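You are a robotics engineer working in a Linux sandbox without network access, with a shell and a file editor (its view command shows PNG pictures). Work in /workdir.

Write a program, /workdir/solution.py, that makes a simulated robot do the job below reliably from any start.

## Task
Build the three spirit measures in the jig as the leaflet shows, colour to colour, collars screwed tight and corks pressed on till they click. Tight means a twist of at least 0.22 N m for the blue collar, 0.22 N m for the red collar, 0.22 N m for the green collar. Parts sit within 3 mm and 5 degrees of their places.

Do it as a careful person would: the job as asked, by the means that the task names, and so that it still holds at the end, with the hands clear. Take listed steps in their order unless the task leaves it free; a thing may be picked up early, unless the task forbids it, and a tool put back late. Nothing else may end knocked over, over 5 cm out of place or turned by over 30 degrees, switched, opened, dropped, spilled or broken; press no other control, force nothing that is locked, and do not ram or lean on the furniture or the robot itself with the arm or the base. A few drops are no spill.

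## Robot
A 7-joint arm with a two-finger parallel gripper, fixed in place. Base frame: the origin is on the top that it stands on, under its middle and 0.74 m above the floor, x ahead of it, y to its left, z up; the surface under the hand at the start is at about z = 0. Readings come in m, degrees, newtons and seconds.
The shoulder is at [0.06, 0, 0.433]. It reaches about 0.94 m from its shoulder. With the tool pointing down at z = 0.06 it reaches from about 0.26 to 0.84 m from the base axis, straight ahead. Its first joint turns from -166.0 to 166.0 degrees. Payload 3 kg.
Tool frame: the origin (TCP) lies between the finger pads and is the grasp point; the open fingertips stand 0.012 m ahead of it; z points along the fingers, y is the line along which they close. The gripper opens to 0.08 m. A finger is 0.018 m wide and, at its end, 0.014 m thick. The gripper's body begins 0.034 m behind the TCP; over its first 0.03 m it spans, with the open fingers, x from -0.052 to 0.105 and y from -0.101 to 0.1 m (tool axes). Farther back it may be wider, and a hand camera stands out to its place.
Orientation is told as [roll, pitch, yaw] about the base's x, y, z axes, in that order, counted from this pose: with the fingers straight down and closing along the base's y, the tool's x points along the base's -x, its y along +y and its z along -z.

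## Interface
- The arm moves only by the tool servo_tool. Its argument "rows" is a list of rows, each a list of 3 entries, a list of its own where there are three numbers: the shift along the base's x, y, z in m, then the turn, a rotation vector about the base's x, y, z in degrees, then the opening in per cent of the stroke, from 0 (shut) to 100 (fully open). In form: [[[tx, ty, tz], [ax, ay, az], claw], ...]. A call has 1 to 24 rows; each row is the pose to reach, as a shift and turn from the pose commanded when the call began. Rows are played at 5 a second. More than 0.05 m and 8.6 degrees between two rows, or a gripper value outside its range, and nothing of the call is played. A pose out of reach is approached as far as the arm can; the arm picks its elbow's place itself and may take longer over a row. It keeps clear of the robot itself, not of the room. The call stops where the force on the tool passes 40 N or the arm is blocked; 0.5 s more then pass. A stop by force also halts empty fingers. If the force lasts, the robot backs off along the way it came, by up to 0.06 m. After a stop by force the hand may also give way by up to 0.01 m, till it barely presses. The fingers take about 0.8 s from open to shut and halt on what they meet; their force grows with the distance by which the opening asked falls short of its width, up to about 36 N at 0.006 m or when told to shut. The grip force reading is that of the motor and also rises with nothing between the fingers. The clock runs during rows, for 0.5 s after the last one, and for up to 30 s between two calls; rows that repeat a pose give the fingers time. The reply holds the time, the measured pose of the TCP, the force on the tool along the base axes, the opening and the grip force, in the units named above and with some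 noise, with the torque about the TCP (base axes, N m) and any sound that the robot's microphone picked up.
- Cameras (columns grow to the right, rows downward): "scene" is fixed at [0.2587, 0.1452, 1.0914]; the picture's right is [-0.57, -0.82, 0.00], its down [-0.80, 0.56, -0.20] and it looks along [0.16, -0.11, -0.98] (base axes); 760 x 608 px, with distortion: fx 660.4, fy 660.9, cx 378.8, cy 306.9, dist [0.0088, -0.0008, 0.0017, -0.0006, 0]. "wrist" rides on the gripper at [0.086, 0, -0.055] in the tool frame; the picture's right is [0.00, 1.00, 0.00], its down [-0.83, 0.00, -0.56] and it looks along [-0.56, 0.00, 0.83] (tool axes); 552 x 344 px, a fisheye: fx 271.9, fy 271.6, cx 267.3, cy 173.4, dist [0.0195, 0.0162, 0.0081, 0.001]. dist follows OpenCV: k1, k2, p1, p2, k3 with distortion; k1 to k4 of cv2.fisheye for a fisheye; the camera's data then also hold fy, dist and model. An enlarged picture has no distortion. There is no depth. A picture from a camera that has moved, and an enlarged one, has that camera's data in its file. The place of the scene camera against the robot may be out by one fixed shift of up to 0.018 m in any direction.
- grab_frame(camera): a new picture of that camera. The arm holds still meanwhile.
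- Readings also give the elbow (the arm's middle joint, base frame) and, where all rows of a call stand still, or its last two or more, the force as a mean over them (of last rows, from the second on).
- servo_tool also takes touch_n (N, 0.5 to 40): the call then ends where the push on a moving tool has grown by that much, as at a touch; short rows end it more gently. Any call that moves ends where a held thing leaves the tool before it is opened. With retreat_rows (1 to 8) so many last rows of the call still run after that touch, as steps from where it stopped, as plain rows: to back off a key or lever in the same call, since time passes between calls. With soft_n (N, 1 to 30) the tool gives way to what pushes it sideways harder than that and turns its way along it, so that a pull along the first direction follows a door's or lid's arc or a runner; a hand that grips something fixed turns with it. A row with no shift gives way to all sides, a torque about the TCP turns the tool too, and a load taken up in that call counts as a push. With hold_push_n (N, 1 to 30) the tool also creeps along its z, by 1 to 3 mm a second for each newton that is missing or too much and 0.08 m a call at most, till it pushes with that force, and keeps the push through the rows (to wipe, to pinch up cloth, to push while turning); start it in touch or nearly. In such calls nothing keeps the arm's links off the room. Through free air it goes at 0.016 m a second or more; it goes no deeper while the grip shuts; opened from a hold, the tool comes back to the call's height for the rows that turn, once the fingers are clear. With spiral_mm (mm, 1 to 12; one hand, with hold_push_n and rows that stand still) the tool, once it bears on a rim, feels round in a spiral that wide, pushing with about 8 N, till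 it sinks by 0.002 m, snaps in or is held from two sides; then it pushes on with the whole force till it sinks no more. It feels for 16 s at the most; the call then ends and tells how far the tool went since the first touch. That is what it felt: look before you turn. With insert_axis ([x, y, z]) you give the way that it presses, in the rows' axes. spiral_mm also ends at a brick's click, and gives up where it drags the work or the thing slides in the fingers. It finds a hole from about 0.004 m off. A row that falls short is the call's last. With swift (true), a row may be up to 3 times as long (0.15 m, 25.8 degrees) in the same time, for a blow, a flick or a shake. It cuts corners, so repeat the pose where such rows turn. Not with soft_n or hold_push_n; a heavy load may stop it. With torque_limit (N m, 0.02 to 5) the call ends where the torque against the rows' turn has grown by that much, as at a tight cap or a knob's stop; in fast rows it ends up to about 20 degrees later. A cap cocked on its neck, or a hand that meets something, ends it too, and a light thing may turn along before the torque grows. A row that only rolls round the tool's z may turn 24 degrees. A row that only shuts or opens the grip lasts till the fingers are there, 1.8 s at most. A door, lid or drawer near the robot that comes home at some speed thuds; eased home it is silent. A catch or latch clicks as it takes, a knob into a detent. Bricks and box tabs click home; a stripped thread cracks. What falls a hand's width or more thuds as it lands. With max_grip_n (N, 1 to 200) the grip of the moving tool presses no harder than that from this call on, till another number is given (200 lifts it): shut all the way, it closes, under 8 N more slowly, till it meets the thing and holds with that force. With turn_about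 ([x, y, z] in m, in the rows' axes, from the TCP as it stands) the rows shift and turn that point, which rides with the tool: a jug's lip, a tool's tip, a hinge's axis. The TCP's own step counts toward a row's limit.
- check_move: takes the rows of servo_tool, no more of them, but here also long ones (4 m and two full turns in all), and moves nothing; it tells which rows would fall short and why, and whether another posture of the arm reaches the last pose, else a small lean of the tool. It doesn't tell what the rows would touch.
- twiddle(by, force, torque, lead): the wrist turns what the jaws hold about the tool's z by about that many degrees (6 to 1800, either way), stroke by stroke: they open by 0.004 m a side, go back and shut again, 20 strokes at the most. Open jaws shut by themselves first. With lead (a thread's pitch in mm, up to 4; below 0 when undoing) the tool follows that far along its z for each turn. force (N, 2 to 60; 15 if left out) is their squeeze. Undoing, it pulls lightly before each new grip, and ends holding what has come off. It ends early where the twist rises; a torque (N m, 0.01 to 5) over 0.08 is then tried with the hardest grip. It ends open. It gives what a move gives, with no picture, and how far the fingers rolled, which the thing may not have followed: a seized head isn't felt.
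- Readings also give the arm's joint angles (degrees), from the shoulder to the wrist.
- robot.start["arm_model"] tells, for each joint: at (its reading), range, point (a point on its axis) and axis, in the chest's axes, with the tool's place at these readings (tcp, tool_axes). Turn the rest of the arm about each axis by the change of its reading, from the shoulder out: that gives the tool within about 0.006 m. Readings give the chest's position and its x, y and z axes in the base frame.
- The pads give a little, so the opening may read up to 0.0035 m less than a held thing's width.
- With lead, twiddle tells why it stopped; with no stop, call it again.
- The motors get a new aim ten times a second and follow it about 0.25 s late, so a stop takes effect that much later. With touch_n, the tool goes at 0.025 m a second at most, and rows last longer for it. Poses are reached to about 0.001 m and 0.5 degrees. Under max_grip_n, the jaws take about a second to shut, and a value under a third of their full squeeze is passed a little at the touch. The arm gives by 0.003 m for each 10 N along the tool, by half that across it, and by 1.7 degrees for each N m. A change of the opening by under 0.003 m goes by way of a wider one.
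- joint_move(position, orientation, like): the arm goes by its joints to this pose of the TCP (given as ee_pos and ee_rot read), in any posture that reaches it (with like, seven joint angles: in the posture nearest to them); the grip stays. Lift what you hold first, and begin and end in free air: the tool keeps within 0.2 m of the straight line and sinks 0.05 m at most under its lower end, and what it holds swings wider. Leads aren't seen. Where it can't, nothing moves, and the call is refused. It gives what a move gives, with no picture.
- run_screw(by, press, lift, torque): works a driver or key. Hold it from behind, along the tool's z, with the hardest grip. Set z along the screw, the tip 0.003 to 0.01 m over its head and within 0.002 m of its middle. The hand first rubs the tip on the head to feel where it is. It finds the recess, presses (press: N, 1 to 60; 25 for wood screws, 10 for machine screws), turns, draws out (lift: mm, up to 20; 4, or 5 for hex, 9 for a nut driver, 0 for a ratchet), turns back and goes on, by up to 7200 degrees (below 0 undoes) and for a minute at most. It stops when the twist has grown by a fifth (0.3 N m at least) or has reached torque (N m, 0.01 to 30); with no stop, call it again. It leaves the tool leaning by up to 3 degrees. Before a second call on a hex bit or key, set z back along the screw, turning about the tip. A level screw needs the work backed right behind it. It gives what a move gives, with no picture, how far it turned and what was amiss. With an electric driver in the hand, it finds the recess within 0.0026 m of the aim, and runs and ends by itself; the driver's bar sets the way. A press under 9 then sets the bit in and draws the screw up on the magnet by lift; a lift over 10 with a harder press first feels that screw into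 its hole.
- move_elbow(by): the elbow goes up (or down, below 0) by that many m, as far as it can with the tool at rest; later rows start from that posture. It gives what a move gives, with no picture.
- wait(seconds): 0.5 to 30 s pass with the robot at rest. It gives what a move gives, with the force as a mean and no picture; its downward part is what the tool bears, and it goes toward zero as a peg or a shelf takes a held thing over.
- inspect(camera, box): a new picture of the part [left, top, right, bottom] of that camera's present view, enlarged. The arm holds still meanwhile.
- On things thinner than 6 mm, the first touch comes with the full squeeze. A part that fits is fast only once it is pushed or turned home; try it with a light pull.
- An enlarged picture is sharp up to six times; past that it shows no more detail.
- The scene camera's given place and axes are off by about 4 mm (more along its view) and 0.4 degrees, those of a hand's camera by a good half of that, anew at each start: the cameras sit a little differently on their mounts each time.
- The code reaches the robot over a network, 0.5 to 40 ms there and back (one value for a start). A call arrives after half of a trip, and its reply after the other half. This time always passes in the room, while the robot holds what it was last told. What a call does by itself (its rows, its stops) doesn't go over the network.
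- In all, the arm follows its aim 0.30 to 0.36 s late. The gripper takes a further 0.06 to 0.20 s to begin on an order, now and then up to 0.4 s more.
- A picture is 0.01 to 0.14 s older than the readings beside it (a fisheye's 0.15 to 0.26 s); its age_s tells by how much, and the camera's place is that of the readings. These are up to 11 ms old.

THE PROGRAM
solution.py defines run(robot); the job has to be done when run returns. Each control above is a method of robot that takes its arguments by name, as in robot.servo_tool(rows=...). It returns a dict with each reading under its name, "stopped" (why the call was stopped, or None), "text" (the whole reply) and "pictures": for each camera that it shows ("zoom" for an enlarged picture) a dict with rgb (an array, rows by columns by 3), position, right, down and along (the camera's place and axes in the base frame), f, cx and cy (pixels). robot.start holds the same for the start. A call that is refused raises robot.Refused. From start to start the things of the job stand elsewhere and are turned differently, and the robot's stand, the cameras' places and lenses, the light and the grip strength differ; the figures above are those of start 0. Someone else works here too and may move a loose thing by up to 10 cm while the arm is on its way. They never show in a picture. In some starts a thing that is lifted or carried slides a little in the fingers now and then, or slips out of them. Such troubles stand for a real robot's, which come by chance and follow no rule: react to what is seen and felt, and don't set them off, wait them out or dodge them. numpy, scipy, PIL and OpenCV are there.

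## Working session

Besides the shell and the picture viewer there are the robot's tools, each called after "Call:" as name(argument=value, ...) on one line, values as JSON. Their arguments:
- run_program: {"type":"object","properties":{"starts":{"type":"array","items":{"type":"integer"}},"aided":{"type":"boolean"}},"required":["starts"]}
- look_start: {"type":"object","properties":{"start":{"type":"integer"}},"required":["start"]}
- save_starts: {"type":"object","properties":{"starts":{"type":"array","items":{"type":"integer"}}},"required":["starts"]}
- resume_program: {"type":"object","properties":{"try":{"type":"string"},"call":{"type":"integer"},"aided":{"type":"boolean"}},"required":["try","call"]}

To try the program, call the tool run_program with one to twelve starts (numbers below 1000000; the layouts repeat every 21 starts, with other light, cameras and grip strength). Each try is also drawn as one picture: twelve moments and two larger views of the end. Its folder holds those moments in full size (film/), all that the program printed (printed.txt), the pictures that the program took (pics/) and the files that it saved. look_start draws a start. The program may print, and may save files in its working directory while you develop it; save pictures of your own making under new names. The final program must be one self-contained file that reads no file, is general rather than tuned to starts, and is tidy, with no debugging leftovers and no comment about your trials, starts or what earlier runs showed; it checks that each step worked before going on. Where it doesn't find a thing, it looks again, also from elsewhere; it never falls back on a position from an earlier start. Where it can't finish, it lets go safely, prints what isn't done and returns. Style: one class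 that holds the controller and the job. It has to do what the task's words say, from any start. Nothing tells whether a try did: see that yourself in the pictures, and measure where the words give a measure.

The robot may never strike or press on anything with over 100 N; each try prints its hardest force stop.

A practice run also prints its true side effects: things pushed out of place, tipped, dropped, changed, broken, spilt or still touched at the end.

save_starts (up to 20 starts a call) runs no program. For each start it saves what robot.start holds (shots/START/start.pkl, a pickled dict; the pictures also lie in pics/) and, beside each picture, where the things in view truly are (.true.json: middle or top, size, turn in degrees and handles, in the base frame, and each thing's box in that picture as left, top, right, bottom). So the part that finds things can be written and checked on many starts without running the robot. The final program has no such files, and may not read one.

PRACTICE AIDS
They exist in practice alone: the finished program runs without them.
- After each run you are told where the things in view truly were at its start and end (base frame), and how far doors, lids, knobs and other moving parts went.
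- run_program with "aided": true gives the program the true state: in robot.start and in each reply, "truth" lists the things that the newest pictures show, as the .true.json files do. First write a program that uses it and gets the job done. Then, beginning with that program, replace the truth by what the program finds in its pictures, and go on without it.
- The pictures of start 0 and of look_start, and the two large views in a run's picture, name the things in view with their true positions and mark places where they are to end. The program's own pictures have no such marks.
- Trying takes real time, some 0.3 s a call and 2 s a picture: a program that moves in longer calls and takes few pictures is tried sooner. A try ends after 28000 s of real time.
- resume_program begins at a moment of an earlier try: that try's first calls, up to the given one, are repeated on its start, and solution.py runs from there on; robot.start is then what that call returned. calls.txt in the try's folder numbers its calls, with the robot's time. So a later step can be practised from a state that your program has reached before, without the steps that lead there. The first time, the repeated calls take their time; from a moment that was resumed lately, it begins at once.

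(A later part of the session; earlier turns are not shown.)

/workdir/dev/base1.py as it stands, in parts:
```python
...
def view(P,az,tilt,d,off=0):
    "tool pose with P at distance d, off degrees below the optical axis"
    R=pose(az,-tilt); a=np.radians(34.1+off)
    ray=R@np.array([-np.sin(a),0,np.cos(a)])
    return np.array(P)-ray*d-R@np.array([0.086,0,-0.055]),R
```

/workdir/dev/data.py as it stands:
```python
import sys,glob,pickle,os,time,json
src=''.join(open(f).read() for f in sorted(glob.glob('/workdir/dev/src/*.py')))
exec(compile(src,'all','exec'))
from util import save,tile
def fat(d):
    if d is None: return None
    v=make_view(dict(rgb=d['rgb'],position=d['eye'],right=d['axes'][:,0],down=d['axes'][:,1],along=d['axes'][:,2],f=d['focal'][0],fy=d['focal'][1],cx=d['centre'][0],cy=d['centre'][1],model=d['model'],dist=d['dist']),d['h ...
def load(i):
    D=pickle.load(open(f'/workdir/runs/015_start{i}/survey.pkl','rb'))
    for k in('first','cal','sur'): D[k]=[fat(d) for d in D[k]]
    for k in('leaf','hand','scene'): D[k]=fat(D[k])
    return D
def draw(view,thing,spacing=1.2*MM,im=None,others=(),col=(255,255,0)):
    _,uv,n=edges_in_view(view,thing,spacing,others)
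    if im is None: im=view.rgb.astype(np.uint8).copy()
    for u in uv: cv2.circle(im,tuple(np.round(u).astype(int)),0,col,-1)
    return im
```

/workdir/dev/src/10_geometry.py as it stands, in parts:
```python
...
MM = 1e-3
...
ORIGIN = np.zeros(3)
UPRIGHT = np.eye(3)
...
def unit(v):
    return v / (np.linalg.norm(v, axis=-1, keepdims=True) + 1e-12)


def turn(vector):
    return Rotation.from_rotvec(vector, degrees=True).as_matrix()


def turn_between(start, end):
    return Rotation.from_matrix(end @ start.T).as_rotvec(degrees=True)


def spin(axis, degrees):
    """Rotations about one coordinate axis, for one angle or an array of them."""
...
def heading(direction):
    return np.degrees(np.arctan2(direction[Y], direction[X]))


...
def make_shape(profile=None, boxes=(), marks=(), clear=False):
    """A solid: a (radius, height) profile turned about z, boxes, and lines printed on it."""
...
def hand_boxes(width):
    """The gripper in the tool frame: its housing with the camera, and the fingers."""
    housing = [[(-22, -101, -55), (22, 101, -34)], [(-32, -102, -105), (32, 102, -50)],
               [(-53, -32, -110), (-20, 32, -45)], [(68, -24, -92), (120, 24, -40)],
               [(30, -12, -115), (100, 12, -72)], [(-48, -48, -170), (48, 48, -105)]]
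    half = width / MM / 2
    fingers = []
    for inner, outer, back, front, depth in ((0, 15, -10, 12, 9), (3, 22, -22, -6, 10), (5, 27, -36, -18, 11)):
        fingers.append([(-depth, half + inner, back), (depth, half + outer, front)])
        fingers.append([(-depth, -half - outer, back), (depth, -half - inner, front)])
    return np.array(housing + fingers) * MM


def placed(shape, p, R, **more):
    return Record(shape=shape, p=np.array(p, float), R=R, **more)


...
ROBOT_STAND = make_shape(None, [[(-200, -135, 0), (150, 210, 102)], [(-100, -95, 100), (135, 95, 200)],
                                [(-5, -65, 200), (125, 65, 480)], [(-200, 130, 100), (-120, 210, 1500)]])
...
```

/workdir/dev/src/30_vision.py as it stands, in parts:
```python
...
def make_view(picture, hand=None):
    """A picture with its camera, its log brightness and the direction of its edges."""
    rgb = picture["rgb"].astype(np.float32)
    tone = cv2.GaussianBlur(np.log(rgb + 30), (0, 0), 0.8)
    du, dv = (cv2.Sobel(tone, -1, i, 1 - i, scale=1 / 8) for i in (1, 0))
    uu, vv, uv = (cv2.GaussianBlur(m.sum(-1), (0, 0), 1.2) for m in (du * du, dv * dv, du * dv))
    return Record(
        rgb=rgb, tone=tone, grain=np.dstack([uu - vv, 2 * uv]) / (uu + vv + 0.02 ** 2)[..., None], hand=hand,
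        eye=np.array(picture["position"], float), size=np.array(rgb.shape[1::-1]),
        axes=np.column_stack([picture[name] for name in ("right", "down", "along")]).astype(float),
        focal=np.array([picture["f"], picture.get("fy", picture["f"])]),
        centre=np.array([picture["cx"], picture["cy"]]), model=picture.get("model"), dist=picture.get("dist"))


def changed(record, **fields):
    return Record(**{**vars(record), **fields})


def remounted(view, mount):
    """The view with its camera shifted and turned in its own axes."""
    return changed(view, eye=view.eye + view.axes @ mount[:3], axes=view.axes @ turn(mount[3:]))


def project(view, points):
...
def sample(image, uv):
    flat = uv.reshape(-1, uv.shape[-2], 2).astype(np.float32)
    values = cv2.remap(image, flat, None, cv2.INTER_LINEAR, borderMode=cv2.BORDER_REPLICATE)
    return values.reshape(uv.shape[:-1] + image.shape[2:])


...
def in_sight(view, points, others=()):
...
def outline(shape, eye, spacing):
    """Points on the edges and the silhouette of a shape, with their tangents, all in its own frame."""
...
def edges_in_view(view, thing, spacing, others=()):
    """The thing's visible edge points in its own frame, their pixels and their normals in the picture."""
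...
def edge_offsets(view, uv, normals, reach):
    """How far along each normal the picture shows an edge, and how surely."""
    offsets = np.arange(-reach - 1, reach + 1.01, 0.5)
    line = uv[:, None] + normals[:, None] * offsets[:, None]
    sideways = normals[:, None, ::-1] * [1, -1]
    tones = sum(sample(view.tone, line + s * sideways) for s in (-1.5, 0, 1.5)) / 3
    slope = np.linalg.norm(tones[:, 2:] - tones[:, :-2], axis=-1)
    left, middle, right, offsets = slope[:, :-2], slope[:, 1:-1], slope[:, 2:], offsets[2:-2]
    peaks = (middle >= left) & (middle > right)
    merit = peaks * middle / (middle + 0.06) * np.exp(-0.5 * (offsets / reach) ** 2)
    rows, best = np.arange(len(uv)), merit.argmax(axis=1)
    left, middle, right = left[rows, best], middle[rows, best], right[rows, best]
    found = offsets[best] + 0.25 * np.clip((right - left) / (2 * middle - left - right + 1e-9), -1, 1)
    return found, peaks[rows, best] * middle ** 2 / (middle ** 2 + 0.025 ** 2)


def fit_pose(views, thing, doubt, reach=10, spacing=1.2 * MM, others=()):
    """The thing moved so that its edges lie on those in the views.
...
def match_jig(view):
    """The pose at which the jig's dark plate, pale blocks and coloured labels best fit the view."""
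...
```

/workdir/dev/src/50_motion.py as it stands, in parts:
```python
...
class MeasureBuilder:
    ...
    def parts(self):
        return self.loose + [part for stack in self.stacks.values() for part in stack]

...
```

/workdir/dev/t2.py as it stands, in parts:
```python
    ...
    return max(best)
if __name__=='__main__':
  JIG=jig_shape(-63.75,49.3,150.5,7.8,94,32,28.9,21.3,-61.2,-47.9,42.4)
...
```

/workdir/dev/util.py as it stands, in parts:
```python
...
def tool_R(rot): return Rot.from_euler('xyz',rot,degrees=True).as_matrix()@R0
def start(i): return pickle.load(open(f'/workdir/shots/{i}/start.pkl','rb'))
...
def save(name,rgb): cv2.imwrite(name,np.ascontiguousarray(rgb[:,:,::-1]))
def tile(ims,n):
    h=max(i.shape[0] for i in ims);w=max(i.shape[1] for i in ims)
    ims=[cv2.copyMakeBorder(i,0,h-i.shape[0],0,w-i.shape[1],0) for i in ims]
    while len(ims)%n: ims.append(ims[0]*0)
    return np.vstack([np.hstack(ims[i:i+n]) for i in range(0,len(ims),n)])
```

View /tmp/a.png

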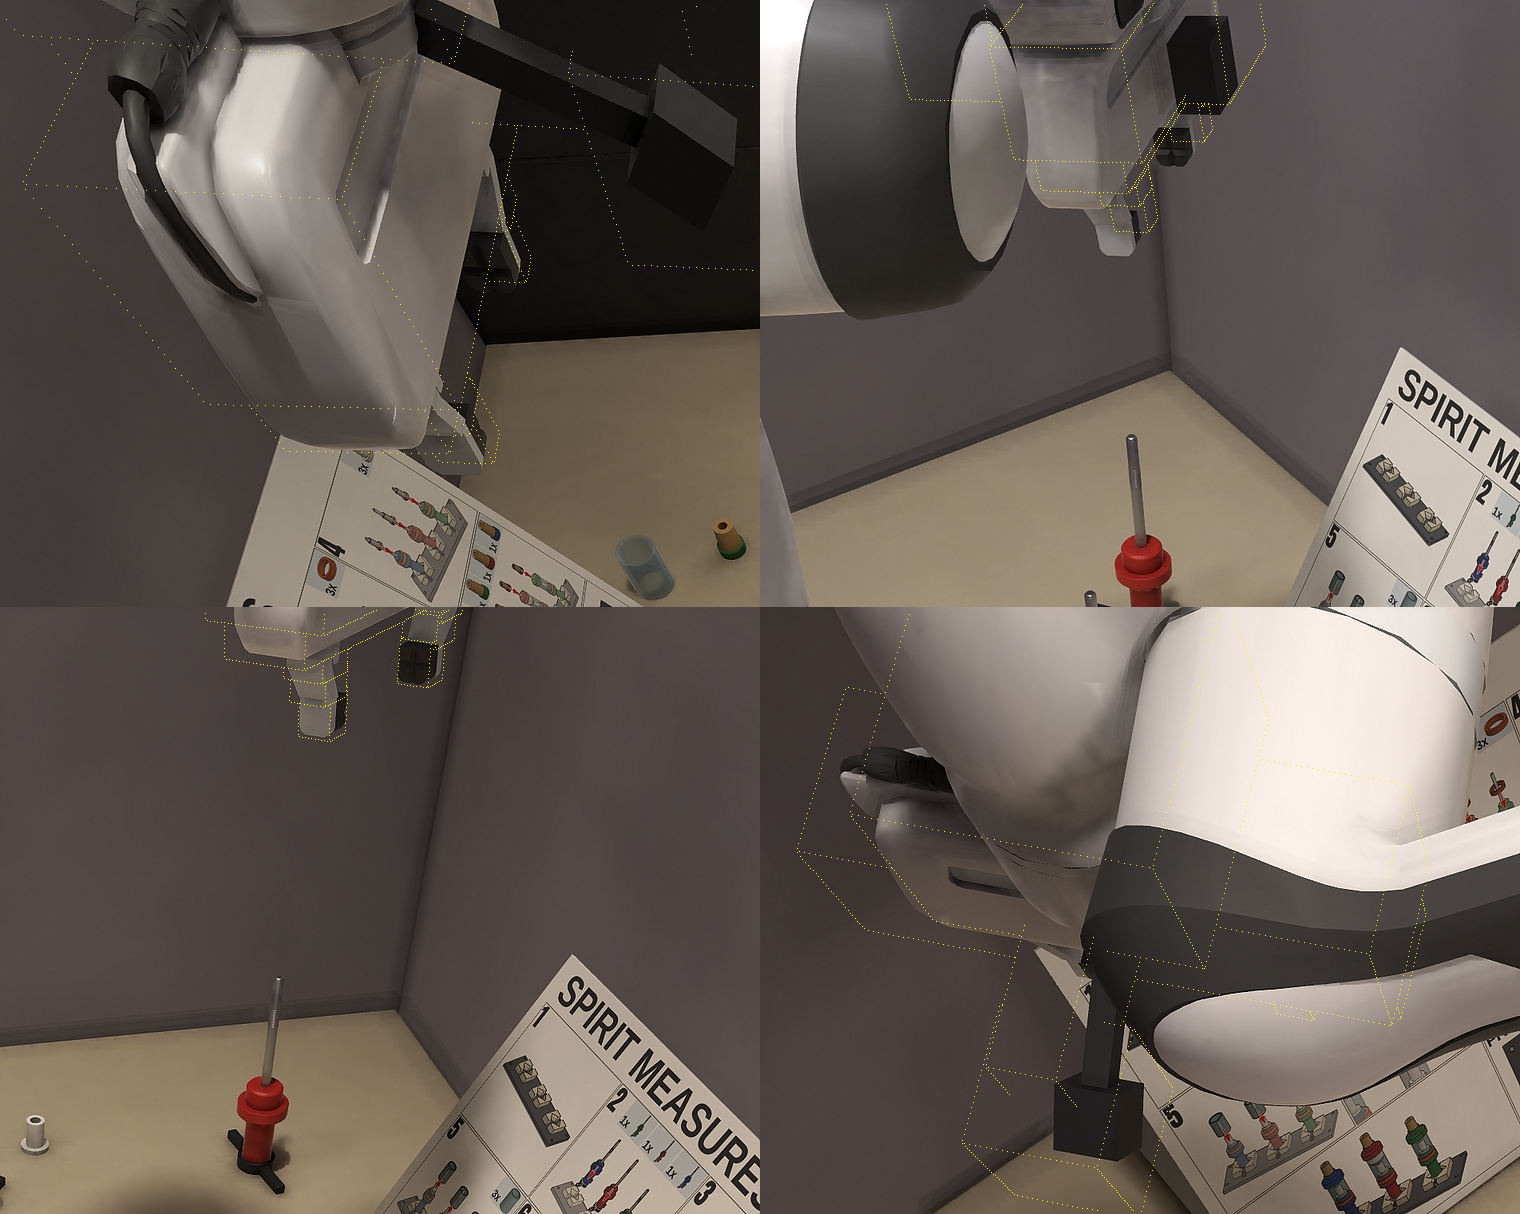

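View /tmp/b.png

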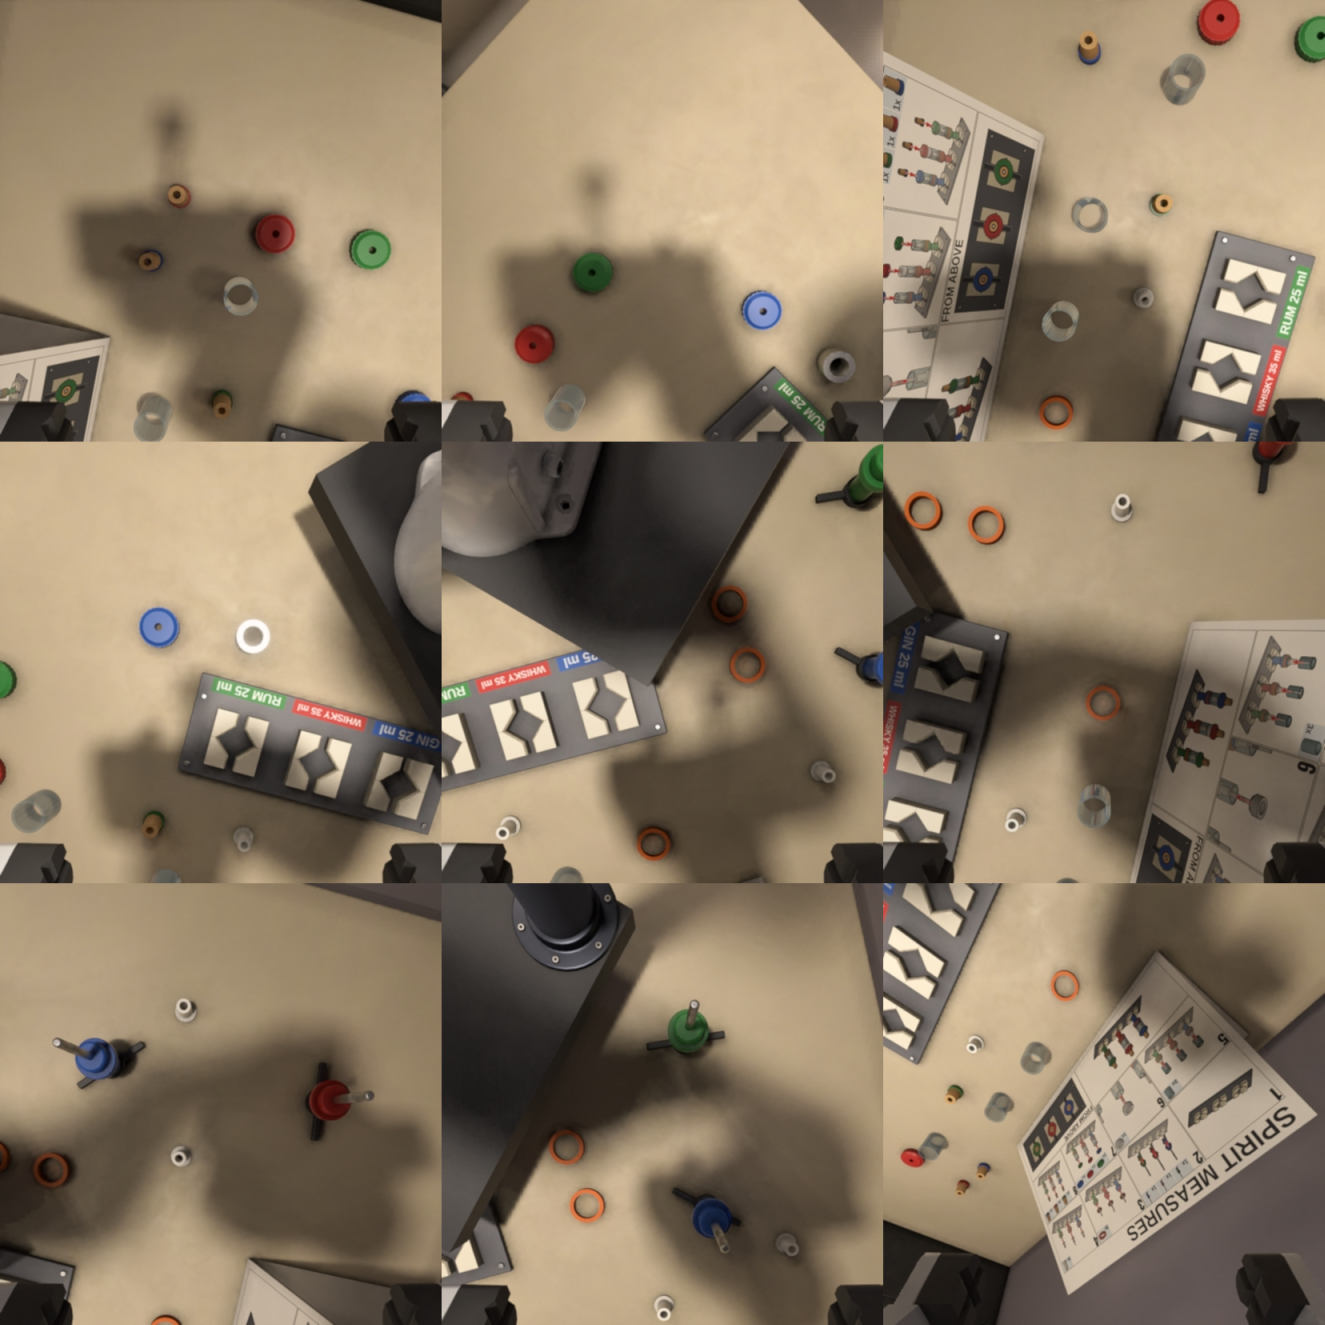

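```bash
cd /workdir/dev; python - <<'EOF'
import re
s=open('src/30_vision.py').read()
s=s.replace('''    """A picture with its camera, its log brightness and the direction of its edges."""
    rgb = picture["rgb"].astype(np.float32)
    tone = cv2.GaussianBlur(np.log(rgb + 30), (0, 0), 0.8)
''','''    """A picture with its camera and, as its grain, the doubled direction of its edges."""
    rgb = picture["rgb"].astype(np.float32)
    smooth = cv2.GaussianBlur(rgb, (0, 0), 0.8)
    tone = np.log(smooth + 30)
''').replace("rgb=rgb, tone=tone,","rgb=rgb, smooth=smooth,")
s=s.replace('''    tones = sum(sample(view.tone, line + s * sideways) for s in (-1.5, 0, 1.5)) / 3
''','''    tones = sum(sample(view.smooth, line + s * sideways) for s in (-1.5, 0, 1.5)) / 3
    tones /= tones.mean(axis=1, keepdims=True) + 30
''')
open('src/30_vision.py','w').write(s)
s=open('src/10_geometry.py').read()
s=s.replace('''[(-32, -102, -105), (32, 102, -50)],
               [(-53, -32, -110), (-20, 32, -45)], [(68, -24, -92), (120, 24, -40)],
               [(30, -12, -115), (100, 12, -72)], [(-48, -48, -170), (48, 48, -105)]]''','''[(-32, -102, -135), (32, 102, -50)],
               [(-53, -32, -110), (-20, 32, -45)], [(70, -16, -90), (114, 16, -44)],
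               [(30, -8, -115), (100, 8, -72)], [(-48, -48, -170), (48, 48, -105)]]''')
open('src/10_geometry.py','w').write(s)
EOF
cat > ba.py <<'EOF'
from data import *
def ba(groups,shape_fn,dims,dsig,doubt,iters=5,spacing=1.5*MM,reach=(5,4,3,2.5,2.5,2.5,2.5,2.5),log=True):
    """groups: list of Record(views, thing, mount, others)"""
    names=list(dims); d=np.array([dims[k] for k in names],float); d0=d.copy(); nd=len(d); doubt=np.pad(np.array(doubt,float),(0,12-len(doubt))); free=np.flatnonzero(doubt)
    ds=np.array([dsig.get(k,dsig['*']) for k in names])
    for it in range(iters):
        sh=shape_fn(**dict(zip(names,d))); shd=[shape_fn(**dict(zip(names,d+1e-4*np.eye(nd)[k]))) for k in range(nd)]
        H=np.diag(1/ds**2); g=(d0-d)/ds**2; parts=[]; allr=[]
        for G in groups:
            G.thing=changed(G.thing,shape=sh); rows=[];gaps=[];ws=[]
            for v in G.views:
                vv=remounted(v,G.mount); T=G.thing; eye=(vv.eye-T.p)@T.R
                pts,tan=outline(sh,eye,spacing); W=pts@T.R.T+T.p; m=in_sight(vv,W,[T,*G.others])
                if m.sum()<10: continue
                uv=project(vv,W[m]); n=unit(project(vv,W[m]+tan[m]@T.R.T*1e-4)-uv)[:,::-1]*[1,-1]
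                gap,w=edge_offsets(v,uv,n,reach[it]); cols=[]
                for k in range(nd):
                    pk=outline(shd[k],eye,spacing)[0]
                    cols.append(((project(vv,pk[m]@T.R.T+T.p)-uv)*n).sum(1)/1e-4 if len(pk)==len(pts) else 0*gap)
                for i in free:
                    x=np.eye(12)[i]*doubt*0.01
                    cols.append(((project(remounted(v,G.mount+x[6:]),pts[m]@(turn(x[3:6])@T.R).T+T.p+x[:3])-uv)*n).sum(1)/0.01)
                rows.append(np.column_stack(cols));gaps.append(gap);ws.append(w)
            if not rows: parts.append(None); continue
            J=np.vstack(rows);gap=np.concatenate(gaps);w0=np.concatenate(ws);w=0.1*w0/(1+(gap/(0.3*reach[it]))**2)**2; allr.append(gap[w0>.5])
            A=J.T@(J*w[:,None]);b=J.T@(w*gap); A[nd:,nd:]+=np.eye(len(free)); 
            b[nd:]-=(np.r_[np.zeros(6),G.mount]/np.where(doubt>0,doubt,1))[free]
            Ci=np.linalg.inv(A[nd:,nd:]); H+=A[:nd,:nd]-A[:nd,nd:]@Ci@A[nd:,:nd]; g+=b[:nd]-A[:nd,nd:]@Ci@b[nd:]; parts.append((Ci,A[nd:,:nd],b[nd:]))
        st=np.linalg.solve(H,g); d+=st
        for G,P in zip(groups,parts):
            if P is None: continue
            x=np.zeros(12); x[free]=P[0]@(P[2]-P[1]@st); x*=doubt
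            G.thing=changed(G.thing,p=G.thing.p+x[:3],R=turn(x[3:6])@G.thing.R); G.mount=G.mount+x[6:]
    if log: print('med',round(np.median(abs(np.concatenate(allr))),3),dict(zip(names,np.round(d,2).tolist())))
    return dict(zip(names,d))
def jigfn(x0,x1,hy,t,pitch,bx,by,h,l0,l1,ly):
    boxes, marks = [[(x0, -hy, 0), (x1, hy, t)]], []
    for y in (pitch,0,-pitch):
        boxes.append([(-bx, y - by, t), (bx, y + by, h)])
        label = [(l0, y - ly, t), (l1, y - ly, t), (l1, y + ly, t), (l0, y + ly, t)]
        marks += zip(label, label[1:])
    return make_shape(None, boxes, marks)
if __name__=='__main__':
    G=[];stand=placed(ROBOT_STAND,ORIGIN,UPRIGHT)
    for i in range(10):
        D=load(i); t=time.time(); j=max((match_jig(v) for v in D['cal'][:1]),key=lambda j:j.match)
        f=fit_pose(D['cal'],j,[.005,.005,0,0,0,3,.002,.002,.002,.3,.3,.3],reach=16,spacing=2*MM,others=[stand])
        print(i,round(j.match,2),np.round(f.p*1e3,1),round(heading(f.R[:,0]),2),np.round(f.mount[:3]*1e3,2),np.round(f.mount[3:],2),round(f.support,2),round(time.time()-t,1))
        G.append(Record(views=D['cal'],thing=f,mount=f.mount,others=[stand]))
    dims=dict(x0=-63.75,x1=49.3,hy=150.5,t=8,pitch=94,bx=32,by=29,h=21.5,l0=-61.2,l1=-47.9,ly=42.4)
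    ba(G,jigfn,dims,{'*':2,'t':0.001},[.005,.005,0,0,0,3,.002,.002,.002,.3,.3,.3],iters=6,spacing=2.5*MM)
    for g in G: print(np.round(g.thing.p*1e3,1),np.round(g.mount[:3]*1e3,2),np.round(g.mount[3:],2))
    pickle.dump([(g.thing.p,g.thing.R,g.mount) for g in G],open('cal.pkl','wb'))
    save('/tmp/a.png',tile([draw(remounted(v,G[4].mount),G[4].thing,3*MM,others=[stand]) for v in G[4].views[:4]],2))
EOF
python ba.py
```

```text
0 0.78 [398.2  25.6   0. ] -45.57 [-0.98 -0.45  1.38] [-0.19  0.01  0.09] 0.78 4.0
1 0.77 [266.  299.6   0. ] -0.04 [-0.75 -0.58 -2.84] [-0.05  0.04  0.16] 0.75 4.1
2 0.78 [264.7 299.2   0. ] -0.09 [-0.49 -2.99 -1.69] [-0.32  0.28  0.03] 0.85 4.0
3 0.8 [399.5  24.3   0. ] -44.94 [-1.13  1.48 -4.71] [ 0.07 -0.1   0.11] 0.83 4.2
4 0.63 [258.7 116.8   0. ] 45.09 [ 0.52 -5.51  5.85] [-0.57 -0.42 -0.01] 0.68 3.8
5 0.77 [365.3 -10.8   0. ] -45.09 [ 0.66 -0.82 -0.94] [ 0.16 -0.21  0.1 ] 0.86 4.0
6 0.76 [263.6 199.7   0. ] 0.03 [-3.07  1.79  1.31] [0.33 0.76 0.09] 0.68 3.9
7 0.71 [328.1 -46.2   0. ] -45.15 [2.13 0.15 7.55] [-0.63  0.06 -0.03] 0.8 4.0
8 0.75 [264.3 300.5   0. ] 0.07 [-0.02  2.07  1.74] [0.1  0.06 0.15] 0.82 3.6
9 0.78 [265.8 401.3   0. ] -0.06 [-1.04 -2.71 -1.49] [-0.2  -0.13  0.03] 0.82 3.4
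med 0.433 {'x0': -63.96, 'x1': 49.42, 'hy': 150.89, 't': 8.0, 'pitch': 94.61, 'bx': 31.9, 'by': 28.89, 'h': 21.71, 'l0': -61.2, 'l1': -47.77, 'ly': 42.24}
[398.1  25.8   0. ] [-1.33 -0.27  0.42] [-0.17  0.07 -0.05]
[266.2 299.5   0. ] [-0.88  0.18 -4.32] [-0.01  0.06  0.12]
[264.6 299.2   0. ] [-0.43 -2.9  -2.81] [-0.31  0.28 -0.05]
[399.4  24.2   0. ] [-0.01  1.42 -5.44] [ 0.03 -0.28  0.21]
[258.7 116.8   0. ] [ 0.09 -5.05  4.67] [-0.52 -0.38 -0.01]
[365.2 -10.7   0. ] [ 0.14 -0.93 -1.98] [ 0.13 -0.12 -0.02]
[263.6 199.8   0. ] [-4.06  1.54  0.42] [0.28 0.9  0.09]
[328.1 -46.1   0. ] [2.12 0.07 6.58] [-0.67  0.05  0.02]
[264.3 300.5   0. ] [0.72 2.51 0.91] [ 0.13 -0.04  0.18]
[265.7 401.4   0. ] [-1.17 -2.71 -2.72] [-0.22 -0.1  -0.01]
```

View /tmp/a.png

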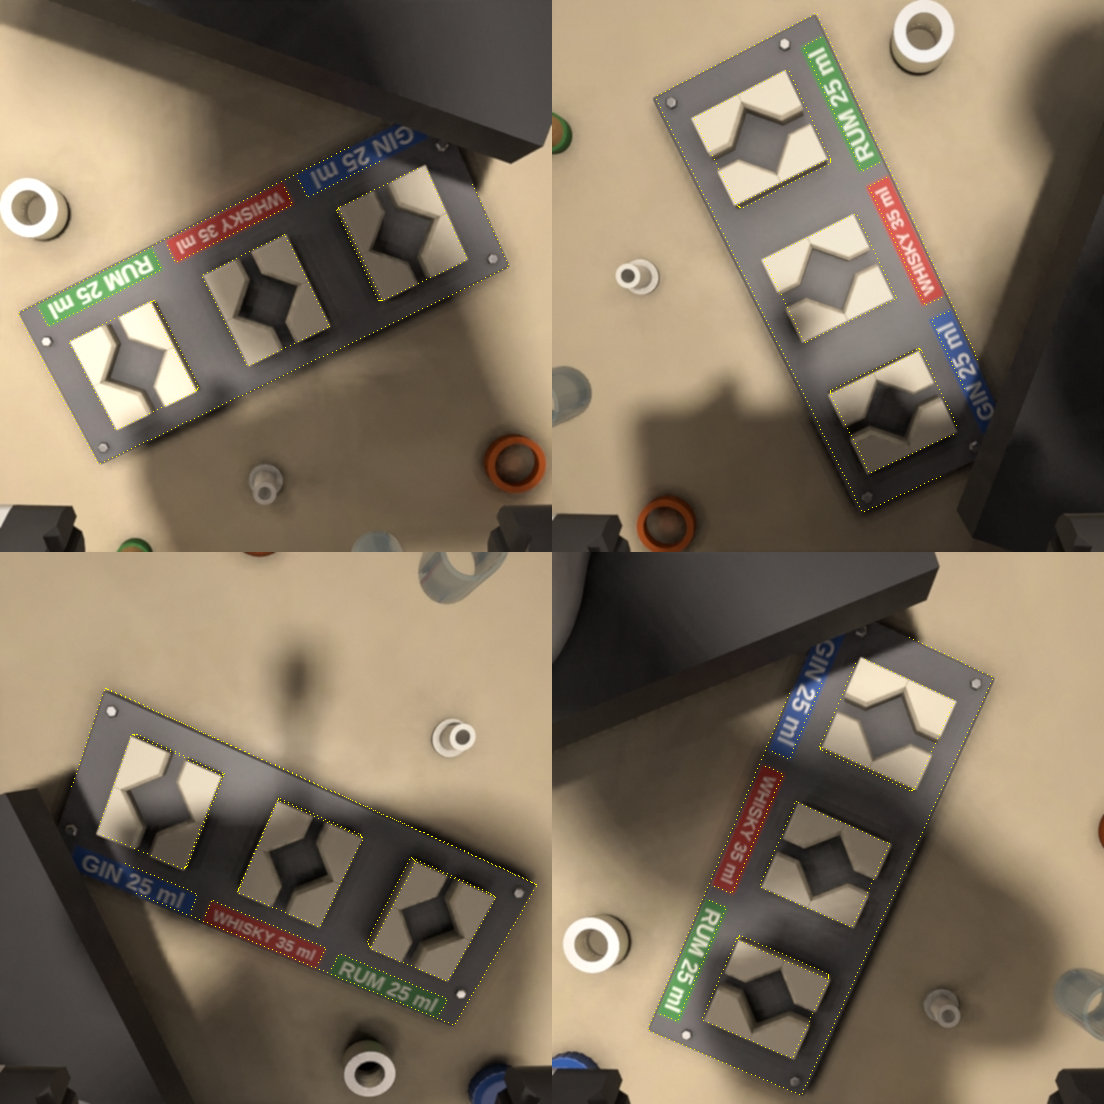

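```bash
cd /workdir/dev; head -14 ../runs/015_start4/calls.txt | cut -c1-330; cat ../runs/015_start4/pics/00[5-9]_zoom.json | head -c 900; python - <<'EOF'
from ba import *
C=pickle.load(open('cal.pkl','rb')); stand=placed(ROBOT_STAND,ORIGIN,UPRIGHT)
sh=jigfn(-63.96,49.42,150.89,8,94.61,31.9,28.89,21.71,-61.2,-47.77,42.24)
for i in (0,4,7):
    D=load(i); p,R,m=C[i]
    for v in D['cal']:
        g=Record(views=[remounted(v,m)],thing=placed(sh,p,R),mount=np.zeros(6),others=[stand])
        f=fit_pose(g.views,g.thing,[.005,.005,.005,0,0,2],reach=6,others=[stand],spacing=2*MM)
        pts,uv,n=edges_in_view(g.views[0],f,2*MM,[stand]); gap,w=edge_offsets(v,uv,n,2.5)
        hp,hR,_=v.hand
        print(i,np.round((f.p-p)*1e3,2),np.round(turn_between(R,f.R),2),round(f.support,2),round(np.median(abs(gap[w>.5])),2),'cam',np.round((v.eye-hp)@hR*1e3,2),np.round(Rotation.from_matrix(hR.T@v.axes).as_rotvec(degrees=True),2),np.round(v.focal[0]),v.centre)
EOF
```

```text
1 0.1 s grab_frame
2 2.1 s servo_tool
3 2.1 s grab_frame
4 2.3 s grab_frame
5 9.3 s joint_move
6 9.3 s inspect
7 11.6 s joint_move
8 11.7 s inspect
9 14.3 s joint_move
10 16.0 s joint_move
11 17.8 s joint_move
12 17.8 s inspect
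13 20.4 s joint_move
14 22.6 s joint_move
{"position": [0.2507, 0.1253, 0.3506], "right": [-0.3269, 0.9451, 0.0004], "down": [0.9413, 0.3256, 0.0898], "along": [0.0847, 0.0296, -0.9959], "f": 515.4, "cx": 279.2, "cy": 336.8, "age_s": 0.215}{"position": [0.252, 0.1253, 0.3605], "right": [-0.9448, -0.3276, -0.0018], "down": [-0.3265, 0.9408, 0.0906], "along": [-0.028, 0.0862, -0.9958], "f": 531.6, "cx": 279.2, "cy": 340.5, "age_s": 0.227}0 [ 0.12  0.13 -0.25] [0.   0.   0.05] 0.86 0.17 cam [ 86.39  -0.64 -53.87] [-26.72 -26.81  87.06] 515.0 [276.6 339.3]
0 [ 0.   -0.03  0.08] [0. 0. 0.] 0.89 0.21 cam [ 86.21   1.11 -53.87] [-26.79 -26.75  87.17] 532.0 [276.5 340.5]
0 [-0.26  0.22 -0.28] [ 0.    0.   -0.26] 0.85 0.52 cam [ 84.5    0.61 -54.54] [-26.88 -26.76  87.11] 532.0 [276.5 338. ]
0 [-0.87 -0.79 -0.09] [ 0.    0.   -0.05] 0.81 0.36 cam [ 84.97  -1.09 -54.39] [-26.85 -26.88  87.09] 532.0 [279.2 338.1]
0 [-0.06 -0.13 -0.12] [0.   0.   0.04] 0.83 0.41 cam [ 86.65  -0.67 -54.56] [-26.68 -26.79  87.15] 734.0 [278.5 354.4]
4 [-0.16  0.8  -0.04] [0.   0.   0.02] 0.88 0.19 cam [ 84.41  -0.14 -54.9 ] [-26.9  -26.9   86.97] 515.0 [279.2 336.8]
4 [ 1.59  1.06 -0.25] [0.   0.   0.03] 0.92 0.26 cam [ 85.67  -1.36 -53.94] [-26.78 -26.95  87.05] 532.0 [279.2 340.5]
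4 [-0.2  -0.11  0.29] [0.   0.   0.04] 0.81 0.47 cam [ 86.09   1.26 -54.  ] [-26.75 -26.67  87.01] 532.0 [279.2 340.5]
4 [1.08 1.05 0.35] [0.   0.   0.01] 0.89 0.16 cam [ 84.3    0.86 -54.53] [-26.91 -26.8   87.  ] 531.0 [279.2 343.1]
4 [ 2.04 -2.66  0.96] [ 0.    0.   -0.01] 0.88 0.24 cam [ 84.92  -1.24 -54.39] [-26.79 -26.92  86.95] 734.0 [278.5 357.5]
7 [ 0.05 -0.03 -0.04] [ 0.    0.   -0.03] 0.94 0.08 cam [ 85.27  -1.14 -54.53] [-26.78 -26.74  87.15] 515.0 [279.2 336.8]
7 [ 0.66 -0.73 -0.  ] [0.   0.   0.21] 0.94 0.19 cam [ 85.86  -1.1  -54.3 ] [-26.82 -26.68  87.14] 532.0 [276.5 340.5]
7 [-0.26  0.09  0.02] [ 0.    0.   -0.07] 0.81 0.29 cam [ 85.76   0.86 -54.02] [-26.86 -26.89  87.05] 532.0 [279.2 339.3]
7 [ 0.31 -0.01  0.25] [ 0.    0.   -0.13] 0.87 0.23 cam [ 84.68   1.13 -54.41] [-26.81 -26.88  87.16] 529.0 [277.9 340.1]
7 [ 0.46  0.48 -0.42] [0.  0.  0.1] 0.68 0.42 cam [ 84.95  -0.95 -54.39] [-26.7  -26.76  87.07] 730.0 [280.  353.9]
```

```bash
cd /workdir/dev; python - <<'EOF'
from data import *
import util
for i in range(10):
    s=util.start(i); w=s['pictures']['wrist']; R=util.tool_R(s['ee_rot']); print(i,np.round((w['position']-s['ee_pos'])@R*1e3,2),np.round(Rotation.from_matrix(R.T@np.c_[w['right'],w['down'],w['along']]).as_rotvec(degrees=True),2), w['f'],w['cx'],w['cy'])
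for i in (0,4):
  D=load(i)
  for v in D['first'][1:]+D['cal']+D['sur']:
    hp,hR,_=v.hand
    print(i,np.round(hp,2),np.round((v.eye-hp-hR@[.086,0,-.055])*1e3,2),np.round(turn_between(hR@Rotation.from_rotvec([-26.8,-26.8,87.07],degrees=True).as_matrix(),v.axes),2))
EOF
```

```text
0 [ 86.8   0.7 -54.1] [-26.76 -26.76  87.1 ] 271.9 267.3 173.4
1 [ 85.   -0.2 -54.2] [-26.79 -26.87  87.08] 271.9 267.3 173.4
2 [ 86.5  -1.2 -54.2] [-26.86 -26.76  87.14] 271.9 267.3 173.4
3 [ 85.2  -0.7 -54.1] [-26.77 -26.71  87.04] 271.9 267.3 173.4
4 [ 84.2   0.4 -54.2] [-26.95 -26.79  86.96] 271.9 267.3 173.4
5 [ 84.8  -0.5 -54.3] [-26.86 -26.75  87.04] 271.9 267.3 173.4
6 [ 86.8   0.5 -54.2] [-26.75 -26.86  87.14] 271.9 267.3 173.4
7 [ 85.8  -1.3 -54.3] [-26.8  -26.7   87.12] 271.9 267.3 173.4
8 [ 86.5   0.6 -54.2] [-26.79 -26.85  87.09] 271.9 267.3 173.4
9 [ 84.7   0.7 -54.1] [-26.82 -26.76  87.1 ] 271.9 267.3 173.4
0 [ 0.29 -0.37  0.45] [-0.9  0.6 -1. ] [ 0.    0.04 -0.03]
0 [ 0.41 -0.03  0.26] [-0.92  0.6  -0.8 ] [0.02 0.06 0.03]
0 [0.39 0.02 0.28] [-0.93  0.83 -1.  ] [ 0.    0.05 -0.09]
0 [0.39 0.02 0.28] [-1.03  0.96 -0.92] [-0.    0.08 -0.05]
0 [0.39 0.02 0.27] [-1.11  0.74 -0.91] [-0.01  0.09 -0.04]
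0 [0.32 0.19 0.35] [-0.84  0.33 -0.51] [ 0.07  0.07 -0.09]
0 [ 0.31 -0.33  0.37] [-0.96  0.64 -1.11] [-0.02  0.05 -0.08]
0 [ 0.13 -0.26  0.37] [-0.91  0.84 -1.23] [ 0.01  0.04 -0.02]
0 [ 0.43 -0.14  0.37] [-1.16  0.74 -0.97] [ 0.06  0.02 -0.04]
0 [0.34 0.01 0.37] [-0.95  0.6  -1.23] [ 0.01  0.04 -0.06]
0 [0.44 0.12 0.37] [-1.03  0.76 -1.08] [ 0.03  0.   -0.1 ]
0 [ 0.6  -0.06  0.37] [-1.19  0.6  -0.68] [ 0.04  0.03 -0.04]
0 [0.76 0.11 0.37] [-1.01  0.85 -1.1 ] [-0.02  0.02 -0.04]
0 [0.63 0.31 0.37] [-0.93  0.66 -0.78] [-0.02  0.03  0.  ]
4 [0.42 0.13 0.45] [ 1.6   0.35 -0.9 ] [ 0.08 -0.08 -0.  ]
4 [0.3  0.14 0.26] [ 1.31  0.31 -0.87] [ 0.06 -0.12  0.08]
4 [0.23 0.17 0.27] [ 1.36  0.23 -1.08] [ 0.11 -0.07  0.02]
4 [0.25 0.13 0.28] [ 1.33 -0.07 -0.91] [ 0.09 -0.09  0.07]
4 [0.29 0.11 0.27] [ 1.49  0.36 -1.23] [ 0.05 -0.1   0.04]
4 [0.23 0.07 0.39] [ 1.48  0.4  -0.85] [ 0.04 -0.11  0.11]
4 [0.58 0.01 0.37] [ 1.16  0.43 -1.11] [ 0.09 -0.12  0.11]
4 [ 0.44 -0.14  0.37] [ 1.53  0.65 -0.9 ] [ 0.01 -0.08  0.1 ]
4 [0.41 0.18 0.37] [ 1.27  0.35 -1.25] [ 0.06 -0.07  0.07]
4 [0.32 0.02 0.37] [ 1.36  0.09 -0.83] [ 0.09 -0.05  0.  ]
4 [0.17 0.25 0.37] [ 1.34  0.36 -0.91] [ 0.06 -0.08  0.08]
4 [0.33 0.31 0.37] [ 1.07  0.14 -1.  ] [ 0.11 -0.12  0.  ]
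4 [0.16 0.48 0.37] [ 1.33  0.12 -0.81] [ 0.07 -0.12  0.06]
4 [-0.02  0.35  0.37] [ 1.45  0.56 -1.11] [-0.   -0.06  0.06]
```

```bash
cd /workdir/dev; cat >> data.py <<'EOF'
CAM_EYE=np.array([.086,0,-.055]); a_=np.radians(34.1); CAM_AXES=np.array([[0,1,0],[-np.cos(a_),0,-np.sin(a_)],[-np.sin(a_),0,np.cos(a_)]]).T
def retool(v):
    p,R,_=v.hand; return changed(v,eye=p+R@CAM_EYE,axes=R@CAM_AXES)
EOF
python - <<'EOF'
from ba import *
print(Rotation.from_matrix(CAM_AXES).as_rotvec(degrees=True))
C=pickle.load(open('cal.pkl','rb')); stand=placed(ROBOT_STAND,ORIGIN,UPRIGHT)
dims=dict(x0=-63.96,x1=49.42,hy=150.89,t=8,pitch=94.61,bx=31.9,by=28.89,h=21.71,l0=-61.2,l1=-47.77,ly=42.24)
sh=jigfn(**dims)
for mode in('given','tool'):
  G=[]
  for i in range(10):
    D=load(i); p,R,m=C[i]; V=[retool(v) if mode=='tool' else v for v in D['cal']]
    f=fit_pose(V,placed(sh,p,R),[.005,.005,0,0,0,3,.003,.003,.003,.3,.3,.3],reach=16,spacing=2*MM,others=[stand])
    out=[]
    for v in V:
        vv=remounted(v,f.mount); g=fit_pose([vv],f,[.005,.005,.005,0,0,2],reach=6,others=[stand],spacing=2*MM); out.append(np.round((g.p-f.p)*1e3,1).tolist())
    print(mode,i,np.round(f.mount[:3]*1e3,1),np.round(f.mount[3:],2),round(f.support,2),out)
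EOF
```

```text
[-26.71012123 -26.71012123  87.09296645]
given 0 [-1.4 -0.3  0.4] [-0.17  0.08 -0.04] 0.79 [[0.1, 0.1, -0.2], [-0.0, -0.0, 0.1], [-0.3, 0.2, -0.3], [-0.9, -0.8, -0.1], [-0.1, -0.1, -0.1]]
given 1 [-1.   0.4 -4.5] [0.01 0.08 0.13] 0.73 [[1.1, 1.3, -0.5], [-0.1, 0.0, -0.2], [-0.1, -0.1, -0.5], [-0.6, 0.0, 0.2], [-0.2, 0.1, 0.4]]
given 2 [-0.5 -3.  -2.9] [-0.33  0.28 -0.04] 0.86 [[0.1, -0.1, -0.4], [-0.1, 0.1, 0.3], [0.1, 0.0, 0.2], [0.1, -0.0, -0.0], [-0.5, 0.1, 0.4]]
given 3 [-0.2  2.2 -5.5] [ 0.09 -0.29  0.18] 0.83 [[0.2, -0.3, -0.3], [-0.2, 0.0, 0.1], [0.4, 1.2, 0.4], [-0.1, 0.1, 0.1], [0.2, 0.6, 0.9]]
given 4 [ 0.3 -5.8  4.8] [-0.64 -0.39 -0.03] 0.64 [[-0.4, 0.9, -0.2], [1.3, 0.9, -0.6], [-0.2, -0.2, 0.2], [1.0, 1.2, 0.3], [1.8, -2.4, 0.9]]
given 5 [ 0.2 -0.9 -2. ] [ 0.13 -0.13 -0.02] 0.89 [[0.1, 0.5, -0.2], [0.1, -0.1, 0.2], [0.0, 0.0, -0.3], [-0.1, -0.1, 0.0], [0.1, -0.3, -0.3]]
given 6 [-4.   3.   0.4] [0.47 0.92 0.09] 0.74 [[-1.1, 0.3, 0.6], [0.1, -0.1, -0.1], [-0.3, -1.1, -1.3], [1.1, 0.1, 0.0], [0.2, -0.7, -0.3]]
given 7 [2.3 0.1 6.6] [-0.67  0.03  0.02] 0.82 [[0.0, -0.0, -0.1], [0.7, -0.7, -0.0], [-0.3, 0.1, 0.0], [0.3, 0.0, 0.3], [0.4, 0.5, -0.4]]
given 8 [0.8 2.8 0.9] [ 0.16 -0.04  0.2 ] 0.89 [[0.0, -0.0, -0.1], [-0.6, -0.4, -0.1], [-0.5, 0.1, 0.2], [0.0, 0.0, 0.0], [-0.0, 0.2, 0.4]]
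given 9 [-1.2 -2.8 -2.8] [-0.24 -0.09 -0.02] 0.86 [[0.0, 0.2, -0.1], [0.8, -0.2, -0.6], [-0.8, -0.6, 0.9], [-0.1, 0.1, -0.1], [0.1, -0.0, 0.0]]
tool 0 [-0.8  1.   1.3] [-0.07 -0.03 -0.01] 0.82 [[0.0, 0.1, -0.2], [-0.1, -0.0, 0.2], [-0.2, 0.2, -0.1], [-0.7, -0.6, -0.1], [0.1, -0.2, -0.2]]
tool 1 [-1.1  0.6 -3.5] [-0.09  0.13  0.05] 0.79 [[0.8, 0.9, -0.6], [-0.1, -0.1, -0.1], [-0.4, 0.0, -0.4], [-0.3, 0.1, 0.2], [0.1, -0.1, -0.1]]
tool 2 [ 1.2 -1.3 -1.9] [-0.14 -0.01  0.06] 0.87 [[-0.1, -0.3, -0.4], [-0.2, 0.0, 0.1], [-0.1, 0.1, 0.0], [0.1, -0.1, 0.3], [-0.0, 0.1, 0.0]]
tool 3 [ 1.   2.3 -4.1] [ 0.12 -0.4   0.2 ] 0.87 [[-0.1, -0.2, -0.5], [-1.1, -0.0, -0.3], [0.3, 0.0, 0.1], [-0.1, -0.1, -0.4], [0.2, 0.3, 0.6]]
tool 4 [-0.5 -6.   5.7] [-0.81 -0.24 -0.03] 0.6 [[-0.5, 1.2, -0.3], [1.2, 1.0, -0.2], [-0.3, -0.3, 0.5], [1.0, 1.4, 0.5], [1.3, -1.7, 0.7]]
tool 5 [-0.4 -0.1 -1. ] [ 0.17 -0.02 -0.06] 0.89 [[0.4, 0.4, -0.1], [-0.1, -0.1, 0.1], [0.0, 0.0, -0.3], [-0.1, 0.1, -0.0], [0.2, -0.3, 0.1]]
tool 6 [-3.9  4.9  1.9] [0.64 0.78 0.1 ] 0.79 [[-0.3, 0.0, 0.2], [1.6, 0.1, -0.7], [-0.3, -0.3, -0.8], [1.0, 0.3, -0.5], [0.4, -0.6, -0.8]]
tool 7 [1.2 1.3 7.5] [-0.59  0.18  0.06] 0.77 [[0.0, 0.0, 0.0], [0.8, -0.8, -0.0], [-0.2, 0.1, -0.0], [0.6, 0.5, 0.2], [0.9, 0.9, -0.1]]
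tool 8 [1.  3.4 2.2] [ 0.09 -0.1   0.17] 0.87 [[0.0, 0.0, -0.2], [-0.1, -0.2, -0.4], [-0.4, 0.9, -0.3], [-0.1, 0.0, -0.1], [0.2, 0.1, 0.2]]
tool 9 [-1.4 -2.4 -1.9] [-0.28 -0.06  0.05] 0.88 [[0.0, 0.2, 0.1], [0.7, -0.0, -0.4], [-0.6, -0.4, 0.7], [-0.1, 0.1, 0.2], [0.0, -0.0, 0.1]]
```

```bash
cd /workdir/dev; python - <<'EOF'
from ba import *
from scipy.optimize import least_squares
C=pickle.load(open('cal.pkl','rb')); stand=placed(ROBOT_STAND,ORIGIN,UPRIGHT)
dims=dict(x0=-63.96,x1=49.42,hy=150.89,t=8,pitch=94.61,bx=31.9,by=28.89,h=21.71,l0=-61.2,l1=-47.77,ly=42.24)
sh=jigfn(**dims)
for i in range(10):
    D=load(i); p,R,m=C[i]; V=[retool(v) for v in D['cal']]; obs=[]; med=[]
    f=fit_pose(V,placed(sh,p,R),[.005,.005,0,0,0,3,.003,.003,.003,.3,.3,.3],reach=16,spacing=2*MM,others=[stand])
    for v in V:
        vv=remounted(v,f.mount); g=fit_pose([vv],f,[.005,.005,.005,1,1,2],reach=6,others=[stand],spacing=2*MM)
        pts,uv,n=edges_in_view(vv,g,2*MM,[stand]); gap,w=edge_offsets(v,uv,n,2.5); k=(w>.5)&(abs(gap)<0.8); med.append(round(np.median(abs(gap[w>.5])),2))
        obs.append((v,pts[k],n[k],(uv[k]*n[k]).sum(1)+gap[k]))
    def res(x,nf,nz):
        r=[]
        for v,pts,n,t in obs:
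            vv=remounted(v,x[:6]*[1e-3,1e-3,1e-3,1,1,1]); vv.focal=v.focal*(1+x[6]/100*nf)
            r.append((project(vv,pts@(spin(Z,x[7])@f.R).T+f.p+x[8:11]*1e-3*[1,1,nz])*n).sum(1)-t)
        return np.concatenate(r)
    print(i,np.array(med))
    for nf,nz in((0,0),(1,0),(1,1)):
        s=least_squares(res,np.zeros(11),args=(nf,nz)); print('   ',np.round(s.x[:7],2),round(s.x[10],2),round(s.fun.std(),3))
EOF
```

```text
0 [0.17 0.21 0.5  0.19 0.37]
    [-0.4   0.64  1.15 -0.1  -0.12  0.2   5.93] 0.0 0.513
    [-0.4   0.71 -0.13 -0.09 -0.12  0.15  0.37] 0.0 0.511
    [-0.5  -0.23 -3.16 -0.28 -0.1   0.11  0.94] 1.03 0.5
1 [0.2  0.17 0.3  0.17 0.26]
    [-0.65 -0.06 -3.59 -0.16  0.04  0.36 -4.08] 0.0 0.696
    [-0.65 -0.1  -3.05 -0.16  0.03  0.39 -0.15] 0.0 0.696
    [-0.54  1.25  1.8   0.13  0.01  0.51 -1.04] -1.75 0.676
2 [0.12 0.22 0.49 0.17 0.31]
    [  1.8   -1.69  -1.84  -0.18  -0.13   0.34 -20.02] 0.0 0.413
    [ 1.83 -1.61 -3.05 -0.17 -0.12  0.27  0.34] 0.0 0.41
    [ 1.8  -2.26 -5.08 -0.3  -0.12  0.25  0.72] 0.73 0.403
3 [0.07 0.12 0.38 0.15 0.22]
    [ 2.36  2.52 -4.26  0.13 -0.85  2.59 40.02] 0.0 0.578
    [ 2.32  2.4  -3.01  0.11 -0.85  2.68 -0.35] 0.0 0.575
    [ 2.33  2.97 -1.06  0.24 -0.85  2.66 -0.61] -1.04 0.569
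4 [0.15 0.19 0.41 0.15 0.21]
    [ -6.65 -10.8    5.42  -1.63   1.21  -6.21 -80.91] 0.0 1.191
    [ -6.59 -10.16  -4.52  -1.49   1.18  -6.22   2.83] 0.0 1.13
    [ -6.11 -11.63 -10.87  -1.79   1.05  -5.77   3.66] 3.5 1.098
5 [0.11 0.15 0.3  0.11 0.27]
    [-0.94 -0.37 -0.9   0.13  0.06 -0.24  5.93] 0.0 0.475
    [-0.95 -0.31 -2.26  0.14  0.07 -0.33  0.39] 0.0 0.472
    [-0.95 -0.36 -2.42  0.13  0.07 -0.33  0.41] 0.06 0.472
6 [0.11 0.16 0.24 0.13 0.15]
    [ -4.67   4.28   1.43   0.5    1.17  -2.49 -87.78] 0.0 0.928
    [-4.66  4.09  3.06  0.47  1.19 -2.75 -0.47] 0.0 0.926
    [-5.59  1.83 -7.54 -0.24  1.48 -4.71 -0.13] 9.48 0.727
7 [0.08 0.12 0.18 0.13 0.38]
    [  5.33   1.03   7.57  -0.68  -0.63   1.92 -42.04] 0.0 0.666
    [ 5.34  1.09  7.2  -0.67 -0.64  1.99  0.11] 0.0 0.666
    [ 5.51  0.32  2.07 -0.92 -0.67  2.13  0.57] 3.62 0.62
8 [0.09 0.15 0.3  0.16 0.22]
    [  1.62   3.76   2.03   0.15  -0.24   0.87 -11.4 ] 0.0 0.481
    [ 1.54  3.54  4.52  0.12 -0.24  0.99 -0.72] 0.0 0.47
    [ 1.51  2.27  0.2  -0.15 -0.22  0.91  0.08] 1.5 0.442
9 [0.09 0.2  0.27 0.14 0.16]
    [ -0.4   -3.24  -1.77  -0.38  -0.19   0.11 -11.86] 0.0 0.629
    [-0.42 -3.26 -0.82 -0.38 -0.19  0.1  -0.27] 0.0 0.628
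    [-0.42 -3.74 -2.03 -0.48 -0.19  0.1  -0.06] 0.5 0.626
```

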